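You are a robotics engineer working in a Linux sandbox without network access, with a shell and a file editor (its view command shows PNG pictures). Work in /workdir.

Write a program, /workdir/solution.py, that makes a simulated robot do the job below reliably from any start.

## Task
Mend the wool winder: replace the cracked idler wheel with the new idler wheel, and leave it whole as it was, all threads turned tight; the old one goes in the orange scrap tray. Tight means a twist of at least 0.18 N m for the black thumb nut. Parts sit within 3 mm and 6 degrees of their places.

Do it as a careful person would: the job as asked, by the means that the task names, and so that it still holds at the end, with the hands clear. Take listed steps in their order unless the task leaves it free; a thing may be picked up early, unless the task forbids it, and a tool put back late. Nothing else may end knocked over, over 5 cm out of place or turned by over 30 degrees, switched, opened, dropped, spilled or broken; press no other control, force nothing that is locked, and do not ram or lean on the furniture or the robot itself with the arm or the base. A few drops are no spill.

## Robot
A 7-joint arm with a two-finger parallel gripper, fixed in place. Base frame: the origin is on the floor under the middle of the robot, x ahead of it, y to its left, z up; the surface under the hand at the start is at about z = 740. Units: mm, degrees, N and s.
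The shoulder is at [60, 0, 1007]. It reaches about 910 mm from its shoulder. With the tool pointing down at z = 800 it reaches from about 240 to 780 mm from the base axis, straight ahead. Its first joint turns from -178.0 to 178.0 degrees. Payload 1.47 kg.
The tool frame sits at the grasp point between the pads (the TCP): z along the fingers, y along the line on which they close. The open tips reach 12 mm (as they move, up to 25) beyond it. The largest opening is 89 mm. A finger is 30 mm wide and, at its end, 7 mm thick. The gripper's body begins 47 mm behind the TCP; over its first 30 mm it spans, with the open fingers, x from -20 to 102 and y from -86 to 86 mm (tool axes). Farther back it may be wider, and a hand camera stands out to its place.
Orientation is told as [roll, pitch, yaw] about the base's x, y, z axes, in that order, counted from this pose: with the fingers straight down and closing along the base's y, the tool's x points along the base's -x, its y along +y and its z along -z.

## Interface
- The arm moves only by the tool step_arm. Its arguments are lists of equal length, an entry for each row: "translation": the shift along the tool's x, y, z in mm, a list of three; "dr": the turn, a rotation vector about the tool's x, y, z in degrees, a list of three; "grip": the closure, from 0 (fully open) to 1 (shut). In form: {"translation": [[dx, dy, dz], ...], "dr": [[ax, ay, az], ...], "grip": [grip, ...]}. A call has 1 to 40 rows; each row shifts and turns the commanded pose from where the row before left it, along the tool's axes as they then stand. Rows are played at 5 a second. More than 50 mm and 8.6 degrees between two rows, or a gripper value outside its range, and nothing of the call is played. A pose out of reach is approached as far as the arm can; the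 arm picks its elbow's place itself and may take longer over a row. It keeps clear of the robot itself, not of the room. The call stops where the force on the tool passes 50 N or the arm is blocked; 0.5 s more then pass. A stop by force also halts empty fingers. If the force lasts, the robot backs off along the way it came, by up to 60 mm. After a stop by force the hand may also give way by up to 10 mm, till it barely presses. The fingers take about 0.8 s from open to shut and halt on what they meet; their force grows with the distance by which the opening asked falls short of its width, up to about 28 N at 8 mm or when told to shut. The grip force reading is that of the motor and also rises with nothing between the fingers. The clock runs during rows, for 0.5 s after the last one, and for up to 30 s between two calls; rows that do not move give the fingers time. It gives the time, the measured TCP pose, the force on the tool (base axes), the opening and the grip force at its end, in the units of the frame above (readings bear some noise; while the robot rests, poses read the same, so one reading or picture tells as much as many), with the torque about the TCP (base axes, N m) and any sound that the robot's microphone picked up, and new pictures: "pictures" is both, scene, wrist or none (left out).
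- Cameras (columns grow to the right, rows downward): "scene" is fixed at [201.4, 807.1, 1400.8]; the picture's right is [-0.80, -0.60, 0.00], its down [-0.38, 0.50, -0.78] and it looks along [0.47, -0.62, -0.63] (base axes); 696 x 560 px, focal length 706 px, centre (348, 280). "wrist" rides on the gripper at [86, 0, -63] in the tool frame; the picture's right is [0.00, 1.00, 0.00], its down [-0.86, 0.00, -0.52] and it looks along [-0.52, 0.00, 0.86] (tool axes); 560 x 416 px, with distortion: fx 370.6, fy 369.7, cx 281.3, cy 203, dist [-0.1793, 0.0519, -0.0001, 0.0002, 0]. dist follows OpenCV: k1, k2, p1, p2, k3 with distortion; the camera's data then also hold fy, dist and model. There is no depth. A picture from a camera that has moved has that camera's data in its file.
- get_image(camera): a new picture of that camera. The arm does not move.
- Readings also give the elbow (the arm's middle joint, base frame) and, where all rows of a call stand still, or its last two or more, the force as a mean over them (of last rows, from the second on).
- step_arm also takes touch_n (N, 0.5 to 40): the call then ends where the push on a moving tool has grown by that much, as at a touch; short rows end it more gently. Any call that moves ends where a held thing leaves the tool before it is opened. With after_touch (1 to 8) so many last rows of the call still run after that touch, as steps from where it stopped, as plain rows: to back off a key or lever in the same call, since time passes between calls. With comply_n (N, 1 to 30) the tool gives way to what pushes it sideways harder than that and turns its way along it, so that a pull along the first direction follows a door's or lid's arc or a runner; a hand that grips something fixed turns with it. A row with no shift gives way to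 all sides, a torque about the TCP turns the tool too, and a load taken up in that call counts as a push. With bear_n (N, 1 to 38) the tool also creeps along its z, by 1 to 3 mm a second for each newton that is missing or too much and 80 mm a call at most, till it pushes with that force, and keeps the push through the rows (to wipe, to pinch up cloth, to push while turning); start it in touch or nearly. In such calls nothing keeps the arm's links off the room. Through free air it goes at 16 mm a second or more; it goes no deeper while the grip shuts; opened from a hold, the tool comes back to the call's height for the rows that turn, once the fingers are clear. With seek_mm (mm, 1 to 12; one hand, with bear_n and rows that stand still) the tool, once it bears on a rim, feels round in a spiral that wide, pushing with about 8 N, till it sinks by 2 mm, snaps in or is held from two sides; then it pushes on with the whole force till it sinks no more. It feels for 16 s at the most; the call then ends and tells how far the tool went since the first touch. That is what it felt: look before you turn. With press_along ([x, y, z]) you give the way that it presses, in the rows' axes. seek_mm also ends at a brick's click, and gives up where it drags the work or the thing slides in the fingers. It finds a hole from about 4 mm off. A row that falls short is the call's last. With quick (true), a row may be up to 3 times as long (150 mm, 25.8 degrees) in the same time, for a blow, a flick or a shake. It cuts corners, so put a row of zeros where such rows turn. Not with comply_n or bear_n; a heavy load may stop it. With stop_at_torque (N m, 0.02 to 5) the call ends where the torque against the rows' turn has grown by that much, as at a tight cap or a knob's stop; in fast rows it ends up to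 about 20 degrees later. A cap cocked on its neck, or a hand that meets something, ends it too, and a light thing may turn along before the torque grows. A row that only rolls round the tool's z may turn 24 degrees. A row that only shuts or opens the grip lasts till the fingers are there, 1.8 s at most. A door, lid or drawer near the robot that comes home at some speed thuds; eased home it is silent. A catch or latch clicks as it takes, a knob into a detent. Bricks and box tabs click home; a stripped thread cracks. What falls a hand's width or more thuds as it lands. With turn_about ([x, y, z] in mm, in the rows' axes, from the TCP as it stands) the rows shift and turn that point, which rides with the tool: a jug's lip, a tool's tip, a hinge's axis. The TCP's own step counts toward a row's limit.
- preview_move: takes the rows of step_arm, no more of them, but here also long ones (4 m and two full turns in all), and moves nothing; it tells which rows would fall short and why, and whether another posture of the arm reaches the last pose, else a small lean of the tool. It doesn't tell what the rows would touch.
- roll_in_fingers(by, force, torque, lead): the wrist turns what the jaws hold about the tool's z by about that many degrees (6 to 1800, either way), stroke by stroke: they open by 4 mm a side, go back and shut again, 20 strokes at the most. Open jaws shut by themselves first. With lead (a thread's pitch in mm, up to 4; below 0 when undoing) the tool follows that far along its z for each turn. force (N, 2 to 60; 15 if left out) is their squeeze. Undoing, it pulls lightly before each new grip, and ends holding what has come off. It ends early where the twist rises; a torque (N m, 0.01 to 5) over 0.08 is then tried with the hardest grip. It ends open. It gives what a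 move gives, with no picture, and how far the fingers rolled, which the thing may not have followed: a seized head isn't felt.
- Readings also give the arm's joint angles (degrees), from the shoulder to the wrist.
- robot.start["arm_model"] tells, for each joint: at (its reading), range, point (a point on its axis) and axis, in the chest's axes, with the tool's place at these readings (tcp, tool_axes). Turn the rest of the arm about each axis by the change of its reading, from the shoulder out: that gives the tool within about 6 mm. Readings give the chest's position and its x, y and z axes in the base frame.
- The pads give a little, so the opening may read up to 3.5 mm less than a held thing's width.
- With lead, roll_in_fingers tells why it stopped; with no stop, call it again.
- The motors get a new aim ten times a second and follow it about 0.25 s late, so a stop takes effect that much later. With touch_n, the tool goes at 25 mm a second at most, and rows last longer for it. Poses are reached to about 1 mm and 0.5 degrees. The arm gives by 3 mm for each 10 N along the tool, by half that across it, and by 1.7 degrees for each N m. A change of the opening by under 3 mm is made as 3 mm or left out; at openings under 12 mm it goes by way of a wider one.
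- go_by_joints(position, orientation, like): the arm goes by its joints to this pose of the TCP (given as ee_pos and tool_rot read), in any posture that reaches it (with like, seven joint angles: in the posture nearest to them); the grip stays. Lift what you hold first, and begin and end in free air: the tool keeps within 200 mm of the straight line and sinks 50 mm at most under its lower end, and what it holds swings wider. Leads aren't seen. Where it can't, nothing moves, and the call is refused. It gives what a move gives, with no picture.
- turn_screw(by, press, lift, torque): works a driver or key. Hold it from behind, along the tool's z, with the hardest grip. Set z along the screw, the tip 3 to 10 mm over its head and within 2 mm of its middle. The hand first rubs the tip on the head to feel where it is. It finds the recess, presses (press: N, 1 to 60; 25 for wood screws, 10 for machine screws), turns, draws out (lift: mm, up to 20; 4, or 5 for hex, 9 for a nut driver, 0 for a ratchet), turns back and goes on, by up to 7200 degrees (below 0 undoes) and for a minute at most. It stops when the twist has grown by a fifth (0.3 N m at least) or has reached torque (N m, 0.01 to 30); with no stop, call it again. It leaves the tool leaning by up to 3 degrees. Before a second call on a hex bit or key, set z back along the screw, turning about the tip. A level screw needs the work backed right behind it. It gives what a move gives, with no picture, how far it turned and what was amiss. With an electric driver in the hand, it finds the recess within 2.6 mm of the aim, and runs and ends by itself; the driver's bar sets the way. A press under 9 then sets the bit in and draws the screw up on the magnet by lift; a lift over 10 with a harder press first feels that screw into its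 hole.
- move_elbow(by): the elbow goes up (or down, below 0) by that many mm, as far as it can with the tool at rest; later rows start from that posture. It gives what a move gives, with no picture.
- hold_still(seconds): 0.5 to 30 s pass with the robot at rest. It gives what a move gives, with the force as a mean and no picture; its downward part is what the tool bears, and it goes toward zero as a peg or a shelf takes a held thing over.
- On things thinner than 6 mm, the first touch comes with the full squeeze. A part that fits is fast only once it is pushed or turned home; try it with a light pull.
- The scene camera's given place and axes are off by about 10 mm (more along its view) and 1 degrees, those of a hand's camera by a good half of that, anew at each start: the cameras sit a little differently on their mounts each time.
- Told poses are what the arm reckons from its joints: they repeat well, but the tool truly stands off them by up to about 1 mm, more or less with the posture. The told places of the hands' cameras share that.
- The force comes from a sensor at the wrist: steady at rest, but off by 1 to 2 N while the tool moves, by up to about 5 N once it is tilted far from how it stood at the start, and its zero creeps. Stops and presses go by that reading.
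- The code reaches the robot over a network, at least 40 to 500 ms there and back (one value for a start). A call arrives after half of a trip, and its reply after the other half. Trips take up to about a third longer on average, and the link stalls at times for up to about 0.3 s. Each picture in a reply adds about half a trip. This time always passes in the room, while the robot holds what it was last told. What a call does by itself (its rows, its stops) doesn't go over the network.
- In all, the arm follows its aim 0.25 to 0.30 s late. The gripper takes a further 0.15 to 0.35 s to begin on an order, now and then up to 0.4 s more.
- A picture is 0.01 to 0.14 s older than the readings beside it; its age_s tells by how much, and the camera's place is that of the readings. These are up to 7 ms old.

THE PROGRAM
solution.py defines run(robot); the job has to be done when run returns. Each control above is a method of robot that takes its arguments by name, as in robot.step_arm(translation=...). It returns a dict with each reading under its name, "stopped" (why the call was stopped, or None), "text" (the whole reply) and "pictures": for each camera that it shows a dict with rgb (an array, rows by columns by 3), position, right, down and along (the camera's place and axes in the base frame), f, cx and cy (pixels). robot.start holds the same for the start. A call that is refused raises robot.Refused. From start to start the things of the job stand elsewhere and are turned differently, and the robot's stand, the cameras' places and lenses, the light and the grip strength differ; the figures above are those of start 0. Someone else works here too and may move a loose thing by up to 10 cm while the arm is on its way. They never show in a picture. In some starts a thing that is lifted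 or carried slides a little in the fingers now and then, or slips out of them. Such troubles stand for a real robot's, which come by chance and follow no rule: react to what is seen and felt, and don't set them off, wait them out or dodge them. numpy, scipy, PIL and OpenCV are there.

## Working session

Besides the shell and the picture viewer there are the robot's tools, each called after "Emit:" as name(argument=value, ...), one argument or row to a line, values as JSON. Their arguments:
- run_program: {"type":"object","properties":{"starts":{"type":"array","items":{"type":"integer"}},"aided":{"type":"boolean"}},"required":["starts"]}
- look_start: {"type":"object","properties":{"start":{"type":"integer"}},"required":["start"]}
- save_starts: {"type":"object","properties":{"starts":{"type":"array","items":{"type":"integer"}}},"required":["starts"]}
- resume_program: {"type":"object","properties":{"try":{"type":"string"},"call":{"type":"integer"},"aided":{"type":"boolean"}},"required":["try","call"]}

Start 0 reads:
t: 0.0
ee_pos: [400.3, 83.8, 1086.8]
tool_rot: [0.0, 0.0, 0.0]
ft_force: [0.0, 0.2, 0.0]
ft_torque: [-0.03, 0.0, 0.0]
opening: 88.8
gripper_force: 0.0
joint angles: [71.4, -36.3, -40.6, 120.0, -22.7, 89.2, -142.9]
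elbow: [47.1, -145.0, 1267.0]
chest position: [-0.2, -0.0, 1007.1]
chest axes: [[1.0, -0.0004, 0.0], [0.0004, 1.0, 0.0], [0.0, 0.0, 1.0]]
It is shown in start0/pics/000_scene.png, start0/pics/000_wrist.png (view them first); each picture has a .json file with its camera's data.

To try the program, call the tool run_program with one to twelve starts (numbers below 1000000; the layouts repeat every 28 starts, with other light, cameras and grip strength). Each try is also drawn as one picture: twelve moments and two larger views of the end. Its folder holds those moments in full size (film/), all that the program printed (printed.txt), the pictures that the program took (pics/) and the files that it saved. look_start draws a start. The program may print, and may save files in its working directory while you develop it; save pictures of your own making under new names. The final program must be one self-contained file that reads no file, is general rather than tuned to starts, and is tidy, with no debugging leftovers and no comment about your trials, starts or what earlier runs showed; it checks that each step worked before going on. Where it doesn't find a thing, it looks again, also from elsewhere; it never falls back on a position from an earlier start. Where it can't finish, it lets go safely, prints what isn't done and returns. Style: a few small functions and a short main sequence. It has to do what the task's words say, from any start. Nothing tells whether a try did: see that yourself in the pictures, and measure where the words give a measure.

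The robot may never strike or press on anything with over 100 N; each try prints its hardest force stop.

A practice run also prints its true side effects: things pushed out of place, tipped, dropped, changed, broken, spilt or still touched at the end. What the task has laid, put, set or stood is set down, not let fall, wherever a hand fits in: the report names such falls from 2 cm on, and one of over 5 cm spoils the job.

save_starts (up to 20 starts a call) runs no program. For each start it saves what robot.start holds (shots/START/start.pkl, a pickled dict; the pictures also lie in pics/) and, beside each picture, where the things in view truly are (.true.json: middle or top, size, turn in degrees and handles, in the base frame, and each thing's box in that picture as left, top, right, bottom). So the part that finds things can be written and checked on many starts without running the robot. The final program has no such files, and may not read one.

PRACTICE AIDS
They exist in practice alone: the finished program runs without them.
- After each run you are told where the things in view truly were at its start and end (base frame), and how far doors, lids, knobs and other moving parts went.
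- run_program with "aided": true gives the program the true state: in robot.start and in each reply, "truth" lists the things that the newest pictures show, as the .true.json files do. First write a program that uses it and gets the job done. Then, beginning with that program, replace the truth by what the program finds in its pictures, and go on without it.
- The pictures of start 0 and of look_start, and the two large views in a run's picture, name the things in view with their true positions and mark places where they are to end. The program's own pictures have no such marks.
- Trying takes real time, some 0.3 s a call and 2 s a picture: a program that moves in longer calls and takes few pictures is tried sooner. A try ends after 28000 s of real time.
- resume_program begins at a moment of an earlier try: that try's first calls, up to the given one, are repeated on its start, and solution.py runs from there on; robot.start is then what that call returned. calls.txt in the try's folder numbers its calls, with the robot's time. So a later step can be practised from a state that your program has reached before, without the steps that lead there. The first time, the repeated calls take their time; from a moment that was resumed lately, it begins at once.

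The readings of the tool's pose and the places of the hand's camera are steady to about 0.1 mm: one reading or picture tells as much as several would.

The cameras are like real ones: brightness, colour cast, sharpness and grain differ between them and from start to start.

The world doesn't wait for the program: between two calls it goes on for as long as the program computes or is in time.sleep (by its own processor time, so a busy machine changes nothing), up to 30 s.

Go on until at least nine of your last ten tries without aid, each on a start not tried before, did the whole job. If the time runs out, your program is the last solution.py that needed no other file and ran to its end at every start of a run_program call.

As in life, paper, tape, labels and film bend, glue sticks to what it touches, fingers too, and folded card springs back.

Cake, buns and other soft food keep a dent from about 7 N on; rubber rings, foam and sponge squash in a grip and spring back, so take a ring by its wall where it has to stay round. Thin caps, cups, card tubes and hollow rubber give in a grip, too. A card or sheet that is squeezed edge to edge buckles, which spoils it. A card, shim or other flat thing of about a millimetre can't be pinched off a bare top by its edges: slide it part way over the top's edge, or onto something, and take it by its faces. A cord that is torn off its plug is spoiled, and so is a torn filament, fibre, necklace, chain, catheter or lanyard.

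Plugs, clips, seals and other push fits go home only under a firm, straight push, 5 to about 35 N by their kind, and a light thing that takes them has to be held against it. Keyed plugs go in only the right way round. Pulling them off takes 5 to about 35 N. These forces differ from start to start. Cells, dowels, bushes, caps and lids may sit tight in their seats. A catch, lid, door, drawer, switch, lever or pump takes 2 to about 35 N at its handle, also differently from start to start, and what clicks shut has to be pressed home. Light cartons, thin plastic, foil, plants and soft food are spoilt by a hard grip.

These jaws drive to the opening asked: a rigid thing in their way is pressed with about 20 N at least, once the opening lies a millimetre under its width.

```bash
cd /workdir; ls -laR . | head -50; cat start0/pics/*.json; nproc; free -g; python3 -c "import cv2, scipy, numpy; print(cv2.__version__, scipy.__version__, numpy.__version__)"
```

```text
.:
total 16
drwxr-xr-x  4 agent agent 4096 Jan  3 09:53 .
drwxr-xr-x 22 root  root  4096 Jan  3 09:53 ..
drwxr-xr-x  2 agent agent 4096 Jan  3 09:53 pics
drwxr-xr-x  3 agent agent 4096 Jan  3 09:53 start0

./pics:
total 8
drwxr-xr-x 2 agent agent 4096 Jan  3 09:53 .
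drwxr-xr-x 4 agent agent 4096 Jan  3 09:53 ..

./start0:
total 12
drwxr-xr-x 3 agent agent 4096 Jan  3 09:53 .
drwxr-xr-x 4 agent agent 4096 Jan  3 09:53 ..
drwxr-xr-x 2 agent agent 4096 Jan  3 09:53 pics

./start0/pics:
total 944
drwxr-xr-x 2 agent agent   4096 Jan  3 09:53 .
drwxr-xr-x 3 agent agent   4096 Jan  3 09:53 ..
-rw-r--r-- 1 agent agent    196 Jan  1  1970 000_scene.json
-rw-r--r-- 1 agent agent 588365 Jan  1  1970 000_scene.png
-rw-r--r-- 1 agent agent    271 Jan  1  1970 000_wrist.json
-rw-r--r-- 1 agent agent 357770 Jan  1  1970 000_wrist.png
{"position": [201.4, 807.1, 1400.8], "right": [-0.7965, -0.6047, 0.0], "down": [-0.382, 0.5031, -0.7753], "along": [0.4688, -0.6175, -0.6316], "f": 706.1, "cx": 348.0, "cy": 280.0, "age_s": 0.028}{"position": [313.5, 85.1, 1149.9], "right": [0.0003, 1.0, 0.0008], "down": [0.8561, -0.0007, 0.5168], "along": [0.5168, 0.0005, -0.8561], "f": 370.6, "cx": 281.3, "cy": 203.0, "fy": 369.7, "dist": [-0.1793, 0.0519, -0.0001, 0.0002, 0], "model": "radial", "age_s": 0.048}2
               total        used        free      shared  buff/cache   available
Mem:               3           0           3           0           0           3
Swap:              0           0           0
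4.12.0 1.16.1 2.3.5
```

View /workdir/start0/pics/000_scene.png

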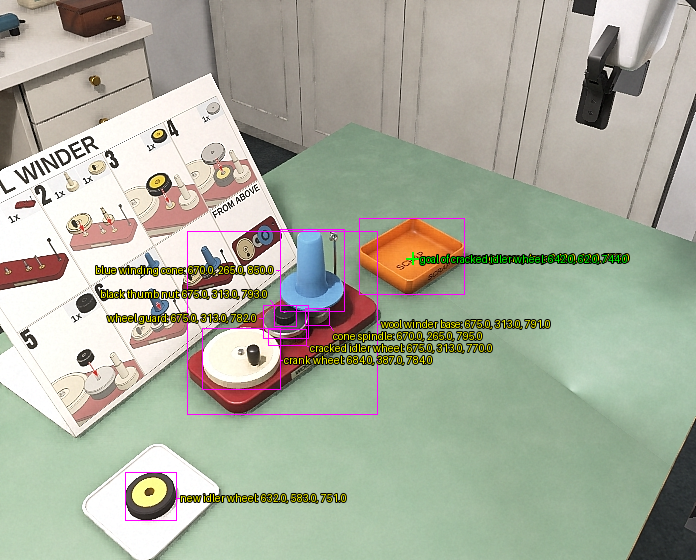

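View /workdir/start0/pics/000_wrist.png

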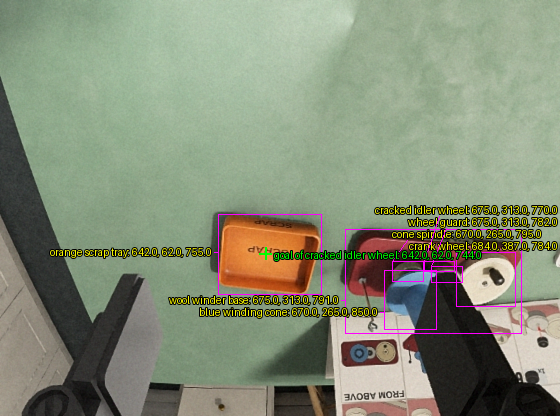

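Emit:
save_starts(
  starts=[0,1,2,3,4,5,6,7,8,9,10,11,12,13,14,15,16,17,18,19],
)

```text
shots/0: start.pkl, pics/000_scene.true.json, pics/000_wrist.true.json
shots/1: start.pkl, pics/000_scene.true.json, pics/000_wrist.true.json
shots/2: start.pkl, pics/000_scene.true.json, pics/000_wrist.true.json
shots/3: start.pkl, pics/000_scene.true.json, pics/000_wrist.true.json
shots/4: start.pkl, pics/000_scene.true.json, pics/000_wrist.true.json
shots/5: start.pkl, pics/000_scene.true.json, pics/000_wrist.true.json
shots/6: start.pkl, pics/000_scene.true.json, pics/000_wrist.true.json
shots/7: start.pkl, pics/000_scene.true.json, pics/000_wrist.true.json
shots/8: start.pkl, pics/000_scene.true.json, pics/000_wrist.true.json
shots/9: start.pkl, pics/000_scene.true.json, pics/000_wrist.true.json
shots/10: start.pkl, pics/000_scene.true.json, pics/000_wrist.true.json
shots/11: start.pkl, pics/000_scene.true.json, pics/000_wrist.true.json
shots/12: start.pkl, pics/000_scene.true.json, pics/000_wrist.true.json
shots/13: start.pkl, pics/000_scene.true.json, pics/000_wrist.true.json
shots/14: start.pkl, pics/000_scene.true.json, pics/000_wrist.true.json
shots/15: start.pkl, pics/000_scene.true.json, pics/000_wrist.true.json
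shots/16: start.pkl, pics/000_scene.true.json, pics/000_wrist.true.json
shots/17: start.pkl, pics/000_scene.true.json, pics/000_wrist.true.json
shots/18: start.pkl, pics/000_scene.true.json, pics/000_wrist.true.json
shots/19: start.pkl, pics/000_scene.true.json, pics/000_wrist.true.json
```

```bash
cd /workdir; ls -R shots | head -30; cat shots/0/pics/*.true.json; python3 -c "
import pickle
d=pickle.load(open('shots/0/start.pkl','rb'))
for k,v in d.items():
    if k!='pictures': print(k, v)
    else:
        for c,p in v.items(): print(c,{a:(b if a!='rgb' else b.shape) for a,b in p.items()})
"
```

```text
shots:
0
1
10
11
12
13
14
15
16
17
18
19
2
3
4
5
6
7
8
9

shots/0:
pics
start.pkl

shots/0/pics:
000_scene.json
000_scene.png
000_scene.true.json
{"time_s": 0.0, "things": [{"name": "wool winder base", "centre": [675.0, 313.0, 791.0], "size": [260.0, 112.0, 103.0], "yaw": -97.0, "tilt": 0, "foot_top_z": [740.0, 843.0], "box": [187, 231, 377, 414]}, {"name": "crank wheel", "centre": [684.0, 387.0, 784.0], "size": [96.0, 95.0, 42.0], "yaw": -97.0, "tilt": 0, "foot_top_z": [763.0, 805.0], "box": [202, 328, 280, 389]}, {"name": "cone spindle", "centre": [670.0, 265.0, 795.0], "size": [44.0, 44.0, 64.0], "yaw": -97.0, "tilt": 0, "foot_top_z": [763.0, 827.0], "box": [305, 308, 329, 325]}, {"name": "new idler wheel", "centre": [632.0, 583.0, 751.0], "size": [52.0, 51.0, 14.0], "yaw": -91.0, "tilt": 0, "foot_top_z": [744.0, 758.0], "box": [125, 472, 176, 520]}, {"name": "wheel guard", "centre": [675.0, 313.0, 782.0], "size": [58.0, 58.0, 8.0], "yaw": -97.0, "tilt": 0, "foot_top_z": [778.0, 786.0], "box": [263, 305, 308, 338]}, {"name": "blue winding cone", "centre": [670.0, 265.0, 850.0], "size": [84.0, 80.0, 89.0], "yaw": -97.0, "tilt": 0, "foot_top_z": [806.0, 895.0], "box":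 [280, 229, 344, 311]}, {"name": "black thumb nut", "centre": [675.0, 313.0, 793.0], "size": [28.0, 27.0, 13.0], "yaw": -97.0, "tilt": 0, "foot_top_z": [786.0, 799.0], "box": [274, 305, 296, 326]}, {"name": "cracked idler wheel", "centre": [675.0, 313.0, 770.0], "size": [52.0, 51.0, 14.0], "yaw": -97.0, "tilt": 0, "foot_top_z": [763.0, 777.0], "box": [268, 329, 306, 345]}, {"name": "orange scrap tray inside", "top": [642.0, 62.0, 744.0], "size": [120.0, 100.0], "yaw": -99.0}, {"name": "orange scrap tray", "centre": [642.0, 62.0, 755.0], "size": [130.0, 110.0, 30.0], "yaw": -99.0, "tilt": 0, "foot_top_z": [740.0, 770.0], "box": [359, 218, 464, 294]}]}{"time_s": 0.0, "things": [{"name": "wool winder base", "centre": [675.0, 313.0, 791.0], "size": [260.0, 112.0, 103.0], "yaw": -97.0, "tilt": 0, "foot_top_z": [740.0, 843.0], "box": [345, 229, 521, 333]}, {"name": "crank wheel", "centre": [684.0, 387.0, 784.0], "size": [96.0, 95.0, 42.0], "yaw": -97.0, "tilt": 0, "foot_top_z": [763.0, 805.0], "box": [456, 252, 515, 306]}, {"name": "cone spindle", "centre": [670.0, 265.0, 795.0], "size": [44.0, 44.0, 64.0], "yaw": -97.0, "tilt": 0, "foot_top_z": [763.0, 827.0], "box": [392, 261, 423, 281]}, {"name": "new idler wheel", "centre": [632.0, 583.0, 751.0], "size": [52.0, 51.0, 14.0], "yaw": -91.0, "tilt": 0, "foot_top_z": [744.0, 758.0]}, {"name": "wheel guard", "centre": [675.0, 313.0, 782.0], "size": [58.0, 58.0, 8.0], "yaw": -97.0, "tilt": 0, "foot_top_z": [778.0, 786.0], "box": [431, 266, 462, 282]}, {"name": "blue winding cone", "centre": [670.0, 265.0, 850.0], "size": [84.0, 80.0, 89.0], "yaw": -97.0, "tilt": 0, "foot_top_z": [806.0, 895.0], "box": [384, 270, 436, 329]}, {"name": "black thumb nut", "centre": [675.0, 313.0, 793.0], "size": [28.0, 27.0, 13.0], "yaw": -97.0, "tilt":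 0, "foot_top_z": [786.0, 799.0]}, {"name": "cracked idler wheel", "centre": [675.0, 313.0, 770.0], "size": [52.0, 51.0, 14.0], "yaw": -97.0, "tilt": 0, "foot_top_z": [763.0, 777.0], "box": [424, 261, 454, 271]}, {"name": "orange scrap tray inside", "top": [642.0, 62.0, 744.0], "size": [120.0, 100.0], "yaw": -99.0}, {"name": "orange scrap tray", "centre": [642.0, 62.0, 755.0], "size": [130.0, 110.0, 30.0], "yaw": -99.0, "tilt": 0, "foot_top_z": [740.0, 770.0], "box": [218, 214, 321, 294]}]}stopped None
text t: 0.0
ee_pos: [400.3, 83.8, 1086.8]
tool_rot: [0.0, 0.0, 0.0]
ft_force: [0.0, 0.2, 0.0]
ft_torque: [-0.03, 0.0, 0.0]
opening: 88.8
gripper_force: 0.0
joint angles: [71.4, -36.3, -40.6, 120.0, -22.7, 89.2, -142.9]
elbow: [47.1, -145.0, 1267.0]
chest position: [-0.2, -0.0, 1007.1]
chest axes: [[1.0, -0.0004, 0.0], [0.0004, 1.0, 0.0], [0.0, 0.0, 1.0]]
t 0.0
ee_pos [400.3, 83.8, 1086.8]
tool_rot [0.0, 0.0, 0.0]
ft_force [0.0, 0.2, 0.0]
ft_torque [-0.03, 0.0, 0.0]
opening 88.8
gripper_force 0.0
joint angles [71.4, -36.3, -40.6, 120.0, -22.7, 89.2, -142.9]
elbow [47.1, -145.0, 1267.0]
chest position [-0.2, -0.0, 1007.1]
chest axes [[1.0, -0.0004, 0.0], [0.0004, 1.0, 0.0], [0.0, 0.0, 1.0]]
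scene {'position': array([ 201.4,  807.1, 1400.8]), 'right': array([-0.7965, -0.6047,  0.    ]), 'down': array([-0.382 ,  0.5031, -0.7753]), 'along': array([ 0.4688, -0.6175, -0.6316]), 'f': 706.1, 'cx': 348.0, 'cy': 280.0, 'age_s': 0.028, 'rgb': (560, 696, 3)}
wrist {'position': array([ 313.5,   85.1, 1149.9]), 'right': array([3.e-04, 1.e+00, 8.e-04]), 'down': array([ 8.561e-01, -7.000e-04,  5.168e-01]), 'along': array([ 5.168e-01,  5.000e-04, -8.561e-01]), 'f': 370.6, 'cx': 281.3, 'cy': 203.0, 'fy': 369.7, 'dist': array([-1.793e-01,  5.190e-02, -1.000e-04,  2.000e-04,  0.000e+00]), 'model': 'radial', 'age_s': 0.048, 'rgb': (416, 560, 3)}
arm_model {'at': [71.43, -36.3, -40.64, 119.97, -22.69, 89.24, -142.91], 'range': [[-175.0, 175.0], [-116.0, 118.0], [-175.0, 175.0], [-3.0, 181.0], [-175.0, 175.0], [-95.0, 178.0], [-175.0, 175.0]], 'point': [[60.0, 0.0, 0.0], [60.0, 0.0, 0.0], [4.8, -164.4, 236.1], [47.4, -144.9, 259.7], [339.4, 38.3, 326.6], [339.4, 38.3, 326.6], [400.0, 84.1, 229.6]], 'axis': [[0.0, 0.0, 1.0], [-0.9479, 0.3185, 0.0], [-0.1886, -0.5612, 0.8059], [-0.5521, 0.7393, 0.3856], [0.7978, 0.6028, -0.0135], [-0.6029, 0.7978, 0.0], [-0.0001, -0.0001, -1.0]], 'slides': [False, False, False, False, False, False, False], 'tcp': [400.0, 84.1, 79.8], 'tool_axes': [[-1.0, 0.0002, 0.0001], [0.0002, 1.0, -0.0001], [-0.0001, -0.0001, -1.0]]}
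```

Emit:
save_starts(
  starts=[20,21,22,23,24,25,26,27,28,29,30,31,32,33,34,35,36,37,38,39],
)

```text
shots/20: start.pkl, pics/000_scene.true.json, pics/000_wrist.true.json
shots/21: start.pkl, pics/000_scene.true.json, pics/000_wrist.true.json
shots/22: start.pkl, pics/000_scene.true.json, pics/000_wrist.true.json
shots/23: start.pkl, pics/000_scene.true.json, pics/000_wrist.true.json
shots/24: start.pkl, pics/000_scene.true.json, pics/000_wrist.true.json
shots/25: start.pkl, pics/000_scene.true.json, pics/000_wrist.true.json
shots/26: start.pkl, pics/000_scene.true.json, pics/000_wrist.true.json
shots/27: start.pkl, pics/000_scene.true.json, pics/000_wrist.true.json
shots/28: start.pkl, pics/000_scene.true.json, pics/000_wrist.true.json
shots/29: start.pkl, pics/000_scene.true.json, pics/000_wrist.true.json
shots/30: start.pkl, pics/000_scene.true.json, pics/000_wrist.true.json
shots/31: start.pkl, pics/000_scene.true.json, pics/000_wrist.true.json
shots/32: start.pkl, pics/000_scene.true.json, pics/000_wrist.true.json
shots/33: start.pkl, pics/000_scene.true.json, pics/000_wrist.true.json
shots/34: start.pkl, pics/000_scene.true.json, pics/000_wrist.true.json
shots/35: start.pkl, pics/000_scene.true.json, pics/000_wrist.true.json
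shots/36: start.pkl, pics/000_scene.true.json, pics/000_wrist.true.json
shots/37: start.pkl, pics/000_scene.true.json, pics/000_wrist.true.json
shots/38: start.pkl, pics/000_scene.true.json, pics/000_wrist.true.json
shots/39: start.pkl, pics/000_scene.true.json, pics/000_wrist.true.json
```

```bash
cd /workdir; mkdir -p tmp; cat > tmp/mont.py <<'E'
import pickle, json, numpy as np, cv2
for cam,W,H in (('scene',464,373),('wrist',420,312)):
  for part in range(3):
    ims=[]
    for s in range(part*12,part*12+12):
        d=pickle.load(open(f'shots/{s}/start.pkl','rb'))
        im=cv2.resize(d['pictures'][cam]['rgb'][:,:,::-1],(W,H),interpolation=cv2.INTER_AREA).copy()
        cv2.putText(im,str(s),(5,20),0,0.7,(0,0,255),2)
        ims.append(im)
    cv2.imwrite(f'tmp/m_{cam}{part}.png',np.vstack([np.hstack(ims[i*4:i*4+4]) for i in range(3)]))
for s in range(40):
    d=pickle.load(open(f'shots/{s}/start.pkl','rb'))
    th={}
    for c in ('scene','wrist'):
        for t in json.load(open(f'shots/{s}/pics/000_{c}.true.json'))['things']: th[t['name']]=t
    print(s,d['ee_pos'],d['tool_rot'],d['pictures']['scene']['position'])
    for n,t in th.items(): print('    ',n,t.get('centre',t.get('top')),t['size'],t['yaw'],t.get('foot_top_z'))
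E
python3 tmp/mont.py > tmp/truth.txt; head -130 tmp/truth.txt
```

```text
0 [400.3, 83.8, 1086.8] [0.0, 0.0, 0.0] [ 201.4  807.1 1400.8]
     wool winder base [675.0, 313.0, 791.0] [260.0, 112.0, 103.0] -97.0 [740.0, 843.0]
     crank wheel [684.0, 387.0, 784.0] [96.0, 95.0, 42.0] -97.0 [763.0, 805.0]
     cone spindle [670.0, 265.0, 795.0] [44.0, 44.0, 64.0] -97.0 [763.0, 827.0]
     new idler wheel [632.0, 583.0, 751.0] [52.0, 51.0, 14.0] -91.0 [744.0, 758.0]
     wheel guard [675.0, 313.0, 782.0] [58.0, 58.0, 8.0] -97.0 [778.0, 786.0]
     blue winding cone [670.0, 265.0, 850.0] [84.0, 80.0, 89.0] -97.0 [806.0, 895.0]
     black thumb nut [675.0, 313.0, 793.0] [28.0, 27.0, 13.0] -97.0 [786.0, 799.0]
     cracked idler wheel [675.0, 313.0, 770.0] [52.0, 51.0, 14.0] -97.0 [763.0, 777.0]
     orange scrap tray inside [642.0, 62.0, 744.0] [120.0, 100.0] -99.0 None
     orange scrap tray [642.0, 62.0, 755.0] [130.0, 110.0, 30.0] -99.0 [740.0, 770.0]
1 [269.5, 373.3, 1094.5] [0.1, 0.0, 0.1] [ 248.8  785.9 1475.2]
     wool winder base [650.0, 232.0, 791.0] [260.0, 112.0, 103.0] -92.0 [740.0, 843.0]
     crank wheel [652.0, 307.0, 784.0] [96.0, 95.0, 42.0] -92.0 [763.0, 805.0]
     cone spindle [649.0, 184.0, 795.0] [44.0, 44.0, 64.0] -92.0 [763.0, 827.0]
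     new idler wheel [583.0, 470.0, 751.0] [52.0, 51.0, 14.0] -59.0 [744.0, 758.0]
     wheel guard [650.0, 232.0, 782.0] [58.0, 58.0, 8.0] -92.0 [778.0, 786.0]
     blue winding cone [649.0, 184.0, 850.0] [84.0, 80.0, 89.0] -92.0 [806.0, 895.0]
     black thumb nut [650.0, 232.0, 793.0] [28.0, 27.0, 13.0] -92.0 [786.0, 799.0]
     cracked idler wheel [650.0, 232.0, 770.0] [52.0, 51.0, 14.0] -92.0 [763.0, 777.0]
     orange scrap tray inside [620.0, -39.0, 744.0] [120.0, 100.0] -113.0 None
2 [437.0, -16.5, 1052.9] [0.0, -0.1, 0.0] [ 134.6  876.7 1351.7]
     wool winder base [676.0, 344.0, 791.0] [260.0, 112.0, 103.0] -91.0 [740.0, 843.0]
     crank wheel [678.0, 418.0, 784.0] [96.0, 95.0, 42.0] -91.0 [763.0, 805.0]
     cone spindle [675.0, 295.0, 795.0] [44.0, 44.0, 64.0] -91.0 [763.0, 827.0]
     new idler wheel [613.0, 639.0, 751.0] [52.0, 51.0, 14.0] -66.0 [744.0, 758.0]
     wheel guard [676.0, 344.0, 782.0] [58.0, 58.0, 8.0] -91.0 [778.0, 786.0]
     blue winding cone [675.0, 295.0, 850.0] [84.0, 80.0, 89.0] -91.0 [806.0, 895.0]
     black thumb nut [676.0, 344.0, 793.0] [28.0, 27.0, 13.0] -91.0 [786.0, 799.0]
     cracked idler wheel [676.0, 344.0, 770.0] [52.0, 51.0, 14.0] -91.0 [763.0, 777.0]
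     orange scrap tray inside [659.0, 86.0, 744.0] [120.0, 100.0] -96.0 None
     orange scrap tray [659.0, 86.0, 755.0] [130.0, 110.0, 30.0] -96.0 [740.0, 770.0]
3 [393.3, -244.6, 1061.6] [-0.1, -0.1, -0.1] [ 385.7 -577.8 1423.4]
     wool winder base [628.0, -5.0, 791.0] [260.0, 112.0, 103.0] -75.0 [740.0, 843.0]
     crank wheel [608.0, 67.0, 784.0] [96.0, 95.0, 42.0] -75.0 [763.0, 805.0]
     cone spindle [641.0, -51.0, 795.0] [44.0, 44.0, 64.0] -75.0 [763.0, 827.0]
     new idler wheel [585.0, 258.0, 751.0] [52.0, 51.0, 14.0] -118.0 [744.0, 758.0]
     wheel guard [628.0, -5.0, 782.0] [58.0, 58.0, 8.0] -75.0 [778.0, 786.0]
     blue winding cone [641.0, -51.0, 850.0] [84.0, 80.0, 89.0] -75.0 [806.0, 895.0]
     black thumb nut [628.0, -5.0, 793.0] [28.0, 27.0, 13.0] -75.0 [786.0, 799.0]
     cracked idler wheel [628.0, -5.0, 770.0] [52.0, 51.0, 14.0] -75.0 [763.0, 777.0]
     orange scrap tray inside [646.0, -238.0, 744.0] [120.0, 100.0] -84.0 None
     orange scrap tray [646.0, -238.0, 755.0] [130.0, 110.0, 30.0] -84.0 [740.0, 770.0]
4 [439.5, -138.9, 1102.8] [0.0, 0.0, -0.1] [ -20.9 1240.4 1203.2]
     wool winder base [690.0, 312.0, 791.0] [260.0, 112.0, 103.0] -71.0 [740.0, 843.0]
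     crank wheel [666.0, 383.0, 784.0] [96.0, 95.0, 42.0] -71.0 [763.0, 805.0]
     cone spindle [706.0, 266.0, 795.0] [44.0, 44.0, 64.0] -71.0 [763.0, 827.0]
     new idler wheel [632.0, 562.0, 751.0] [52.0, 51.0, 14.0] -73.0 [744.0, 758.0]
     wheel guard [690.0, 312.0, 782.0] [58.0, 58.0, 8.0] -71.0 [778.0, 786.0]
     blue winding cone [706.0, 266.0, 850.0] [84.0, 80.0, 89.0] -71.0 [806.0, 895.0]
     black thumb nut [690.0, 312.0, 793.0] [28.0, 27.0, 13.0] -71.0 [786.0, 799.0]
     cracked idler wheel [690.0, 312.0, 770.0] [52.0, 51.0, 14.0] -71.0 [763.0, 777.0]
     orange scrap tray inside [674.0, 61.0, 744.0] [120.0, 100.0] -115.0 None
5 [382.5, 133.0, 1072.9] [0.0, 0.0, 0.0] [ -36.7  988.5 1545.3]
     wool winder base [679.0, 292.0, 791.0] [260.0, 112.0, 103.0] -97.0 [740.0, 843.0]
     crank wheel [688.0, 366.0, 784.0] [96.0, 95.0, 42.0] -97.0 [763.0, 805.0]
     cone spindle [674.0, 244.0, 795.0] [44.0, 44.0, 64.0] -97.0 [763.0, 827.0]
     new idler wheel [617.0, 525.0, 751.0] [52.0, 51.0, 14.0] -94.0 [744.0, 758.0]
     wheel guard [679.0, 292.0, 782.0] [58.0, 58.0, 8.0] -97.0 [778.0, 786.0]
     blue winding cone [674.0, 244.0, 850.0] [84.0, 80.0, 89.0] -97.0 [806.0, 895.0]
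     black thumb nut [679.0, 292.0, 793.0] [28.0, 27.0, 13.0] -97.0 [786.0, 799.0]
     cracked idler wheel [679.0, 292.0, 770.0] [52.0, 51.0, 14.0] -97.0 [763.0, 777.0]
     orange scrap tray inside [605.0, -2.0, 744.0] [120.0, 100.0] -105.0 None
     orange scrap tray [605.0, -2.0, 755.0] [130.0, 110.0, 30.0] -105.0 [740.0, 770.0]
6 [400.4, 248.8, 1101.5] [0.0, 0.0, -0.1] [ 298.9  949.2 1315.1]
     wool winder base [670.0, 331.0, 791.0] [260.0, 112.0, 103.0] -71.0 [740.0, 843.0]
     crank wheel [646.0, 402.0, 784.0] [96.0, 95.0, 42.0] -71.0 [763.0, 805.0]
     cone spindle [686.0, 286.0, 795.0] [44.0, 44.0, 64.0] -71.0 [763.0, 827.0]
     new idler wheel [636.0, 593.0, 751.0] [52.0, 51.0, 14.0] -60.0 [744.0, 758.0]
     wheel guard [670.0, 331.0, 782.0] [58.0, 58.0, 8.0] -71.0 [778.0, 786.0]
     blue winding cone [686.0, 286.0, 850.0] [84.0, 80.0, 89.0] -71.0 [806.0, 895.0]
     black thumb nut [670.0, 331.0, 793.0] [28.0, 27.0, 13.0] -71.0 [786.0, 799.0]
     cracked idler wheel [670.0, 331.0, 770.0] [52.0, 51.0, 14.0] -71.0 [763.0, 777.0]
     orange scrap tray inside [641.0, 42.0, 744.0] [120.0, 100.0] -119.0 None
7 [363.1, -286.8, 1102.7] [-0.1, 0.0, 0.0] [ 352.8  828.8 1090.5]
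     wool winder base [678.0, 75.0, 791.0] [260.0, 112.0, 103.0] -86.0 [740.0, 843.0]
     crank wheel [673.0, 150.0, 784.0] [96.0, 95.0, 42.0] -86.0 [763.0, 805.0]
     cone spindle [682.0, 27.0, 795.0] [44.0, 44.0, 64.0] -86.0 [763.0, 827.0]
     new idler wheel [650.0, 335.0, 751.0] [52.0, 51.0, 14.0] -96.0 [744.0, 758.0]
     wheel guard [678.0, 75.0, 782.0] [58.0, 58.0, 8.0] -86.0 [778.0, 786.0]
     blue winding cone [682.0, 27.0, 850.0] [84.0, 80.0, 89.0] -86.0 [806.0, 895.0]
     black thumb nut [678.0, 75.0, 793.0] [28.0, 27.0, 13.0] -86.0 [786.0, 799.0]
     cracked idler wheel [678.0, 75.0, 770.0] [52.0, 51.0, 14.0] -86.0 [763.0, 777.0]
     orange scrap tray inside [665.0, -248.0, 744.0] [120.0, 100.0] -72.0 None
8 [454.2, -56.1, 1076.3] [0.0, 0.0, 0.0] [ -60.5 1398.4 1664.4]
     wool winder base [707.0, 247.0, 791.0] [260.0, 112.0, 103.0] -110.0 [740.0, 843.0]
     crank wheel [732.0, 317.0, 784.0] [96.0, 95.0, 42.0] -110.0 [763.0, 805.0]
     cone spindle [691.0, 201.0, 795.0] [44.0, 44.0, 64.0] -110.0 [763.0, 827.0]
     new idler wheel [673.0, 506.0, 751.0] [52.0, 51.0, 14.0] -58.0 [744.0, 758.0]
     wheel guard [707.0, 247.0, 782.0] [58.0, 58.0, 8.0] -110.0 [778.0, 786.0]
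     blue winding cone [691.0, 201.0, 850.0] [84.0, 80.0, 89.0] -110.0 [806.0, 895.0]
     black thumb nut [707.0, 247.0, 793.0] [28.0, 27.0, 13.0] -110.0 [786.0, 799.0]
     cracked idler wheel [707.0, 247.0, 770.0] [52.0, 51.0, 14.0] -110.0 [763.0, 777.0]
     orange scrap tray inside [685.0, -38.0, 744.0] [120.0, 100.0] -61.0 None
     orange scrap tray [685.0, -38.0, 755.0] [130.0, 110.0, 30.0] -61.0 [740.0, 770.0]
9 [317.0, 361.7, 1021.0] [0.0, 0.0, -0.1] [ 327.3 -259.5 1450.8]
     wool winder base [679.0, 286.0, 791.0] [260.0, 112.0, 103.0] -77.0 [740.0, 843.0]
     crank wheel [663.0, 359.0, 784.0] [96.0, 95.0, 42.0] -77.0 [763.0, 805.0]
     cone spindle [690.0, 239.0, 795.0] [44.0, 44.0, 64.0] -77.0 [763.0, 827.0]
     new idler wheel [628.0, 535.0, 751.0] [52.0, 51.0, 14.0] -84.0 [744.0, 758.0]
     wheel guard [679.0, 286.0, 782.0] [58.0, 58.0, 8.0] -77.0 [778.0, 786.0]
     blue winding cone [690.0, 239.0, 850.0] [84.0, 80.0, 89.0] -77.0 [806.0, 895.0]
     black thumb nut [679.0, 286.0, 793.0] [28.0, 27.0, 13.0] -77.0 [786.0, 799.0]
     cracked idler wheel [679.0, 286.0, 770.0] [52.0, 51.0, 14.0] -77.0 [763.0, 777.0]
     orange scrap tray inside [631.0, 53.0, 744.0] [120.0, 100.0] -94.0 None
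10 [386.6, -4.3, 1119.8] [0.0, 0.0, -0.2] [  88.5  844.4 1356.3]
     wool winder base [643.0, 359.0, 791.0] [260.0, 112.0, 103.0] -68.0 [740.0, 843.0]
     crank wheel [616.0, 428.0, 784.0] [96.0, 95.0, 42.0] -68.0 [763.0, 805.0]
     cone spindle [661.0, 314.0, 795.0] [44.0, 44.0, 64.0] -68.0 [763.0, 827.0]
     new idler wheel [629.0, 581.0, 751.0] [52.0, 51.0, 14.0] -98.0 [744.0, 758.0]
     wheel guard [643.0, 359.0, 782.0] [58.0, 58.0, 8.0] -68.0 [778.0, 786.0]
     blue winding cone [661.0, 314.0, 850.0] [84.0, 80.0, 89.0] -68.0 [806.0, 895.0]
     black thumb nut [643.0, 359.0, 793.0] [28.0, 27.0, 13.0] -68.0 [786.0, 799.0]
     cracked idler wheel [643.0, 359.0, 770.0] [52.0, 51.0, 14.0] -68.0 [763.0, 777.0]
     orange scrap tray inside [614.0, 74.0, 744.0] [120.0, 100.0] -67.0 None
     orange scrap tray [614.0, 74.0, 755.0] [130.0, 110.0, 30.0] -67.0 [740.0, 770.0]
11 [177.8, 321.0, 1055.3] [-0.1, 0.0, 0.0] [1113.7 1046.5 2136.7]
     wool winder base [538.0, 158.0, 791.0] [260.0, 112.0, 103.0] 104.0 [740.0, 843.0]
     crank wheel [556.0, 85.0, 784.0] [96.0, 95.0, 42.0] 104.0 [763.0, 805.0]
     cone spindle [526.0, 205.0, 795.0] [44.0, 44.0, 64.0] 104.0 [763.0, 827.0]
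     new idler wheel [622.0, -98.0, 751.0] [52.0, 51.0, 14.0] 118.0 [744.0, 758.0]
     wheel guard [538.0, 158.0, 782.0] [58.0, 58.0, 8.0] 104.0 [778.0, 786.0]
     blue winding cone [526.0, 205.0, 850.0] [84.0, 80.0, 89.0] 104.0 [806.0, 895.0]
     black thumb nut [538.0, 158.0, 793.0] [28.0, 27.0, 13.0] 104.0 [786.0, 799.0]
     orange scrap tray inside [568.0, 448.0, 744.0] [120.0, 100.0] 113.0 None
     winder leaflet [337.0, 298.0, 873.0] [420.0, 193.0, 265.0] 91.0 [740.0, 1005.0]
12 [415.2, 203.7, 1024.7] [0.0, 0.0, -0.1] [ 188.5  673.5 1407.6]
     wool winder base [668.0, 172.0, 791.0] [260.0, 112.0, 103.0] -99.0 [740.0, 843.0]
     crank wheel [679.0, 246.0, 784.0] [96.0, 95.0, 42.0] -99.0 [763.0, 805.0]
     cone spindle [661.0, 124.0, 795.0] [44.0, 44.0, 64.0] -99.0 [763.0, 827.0]
```

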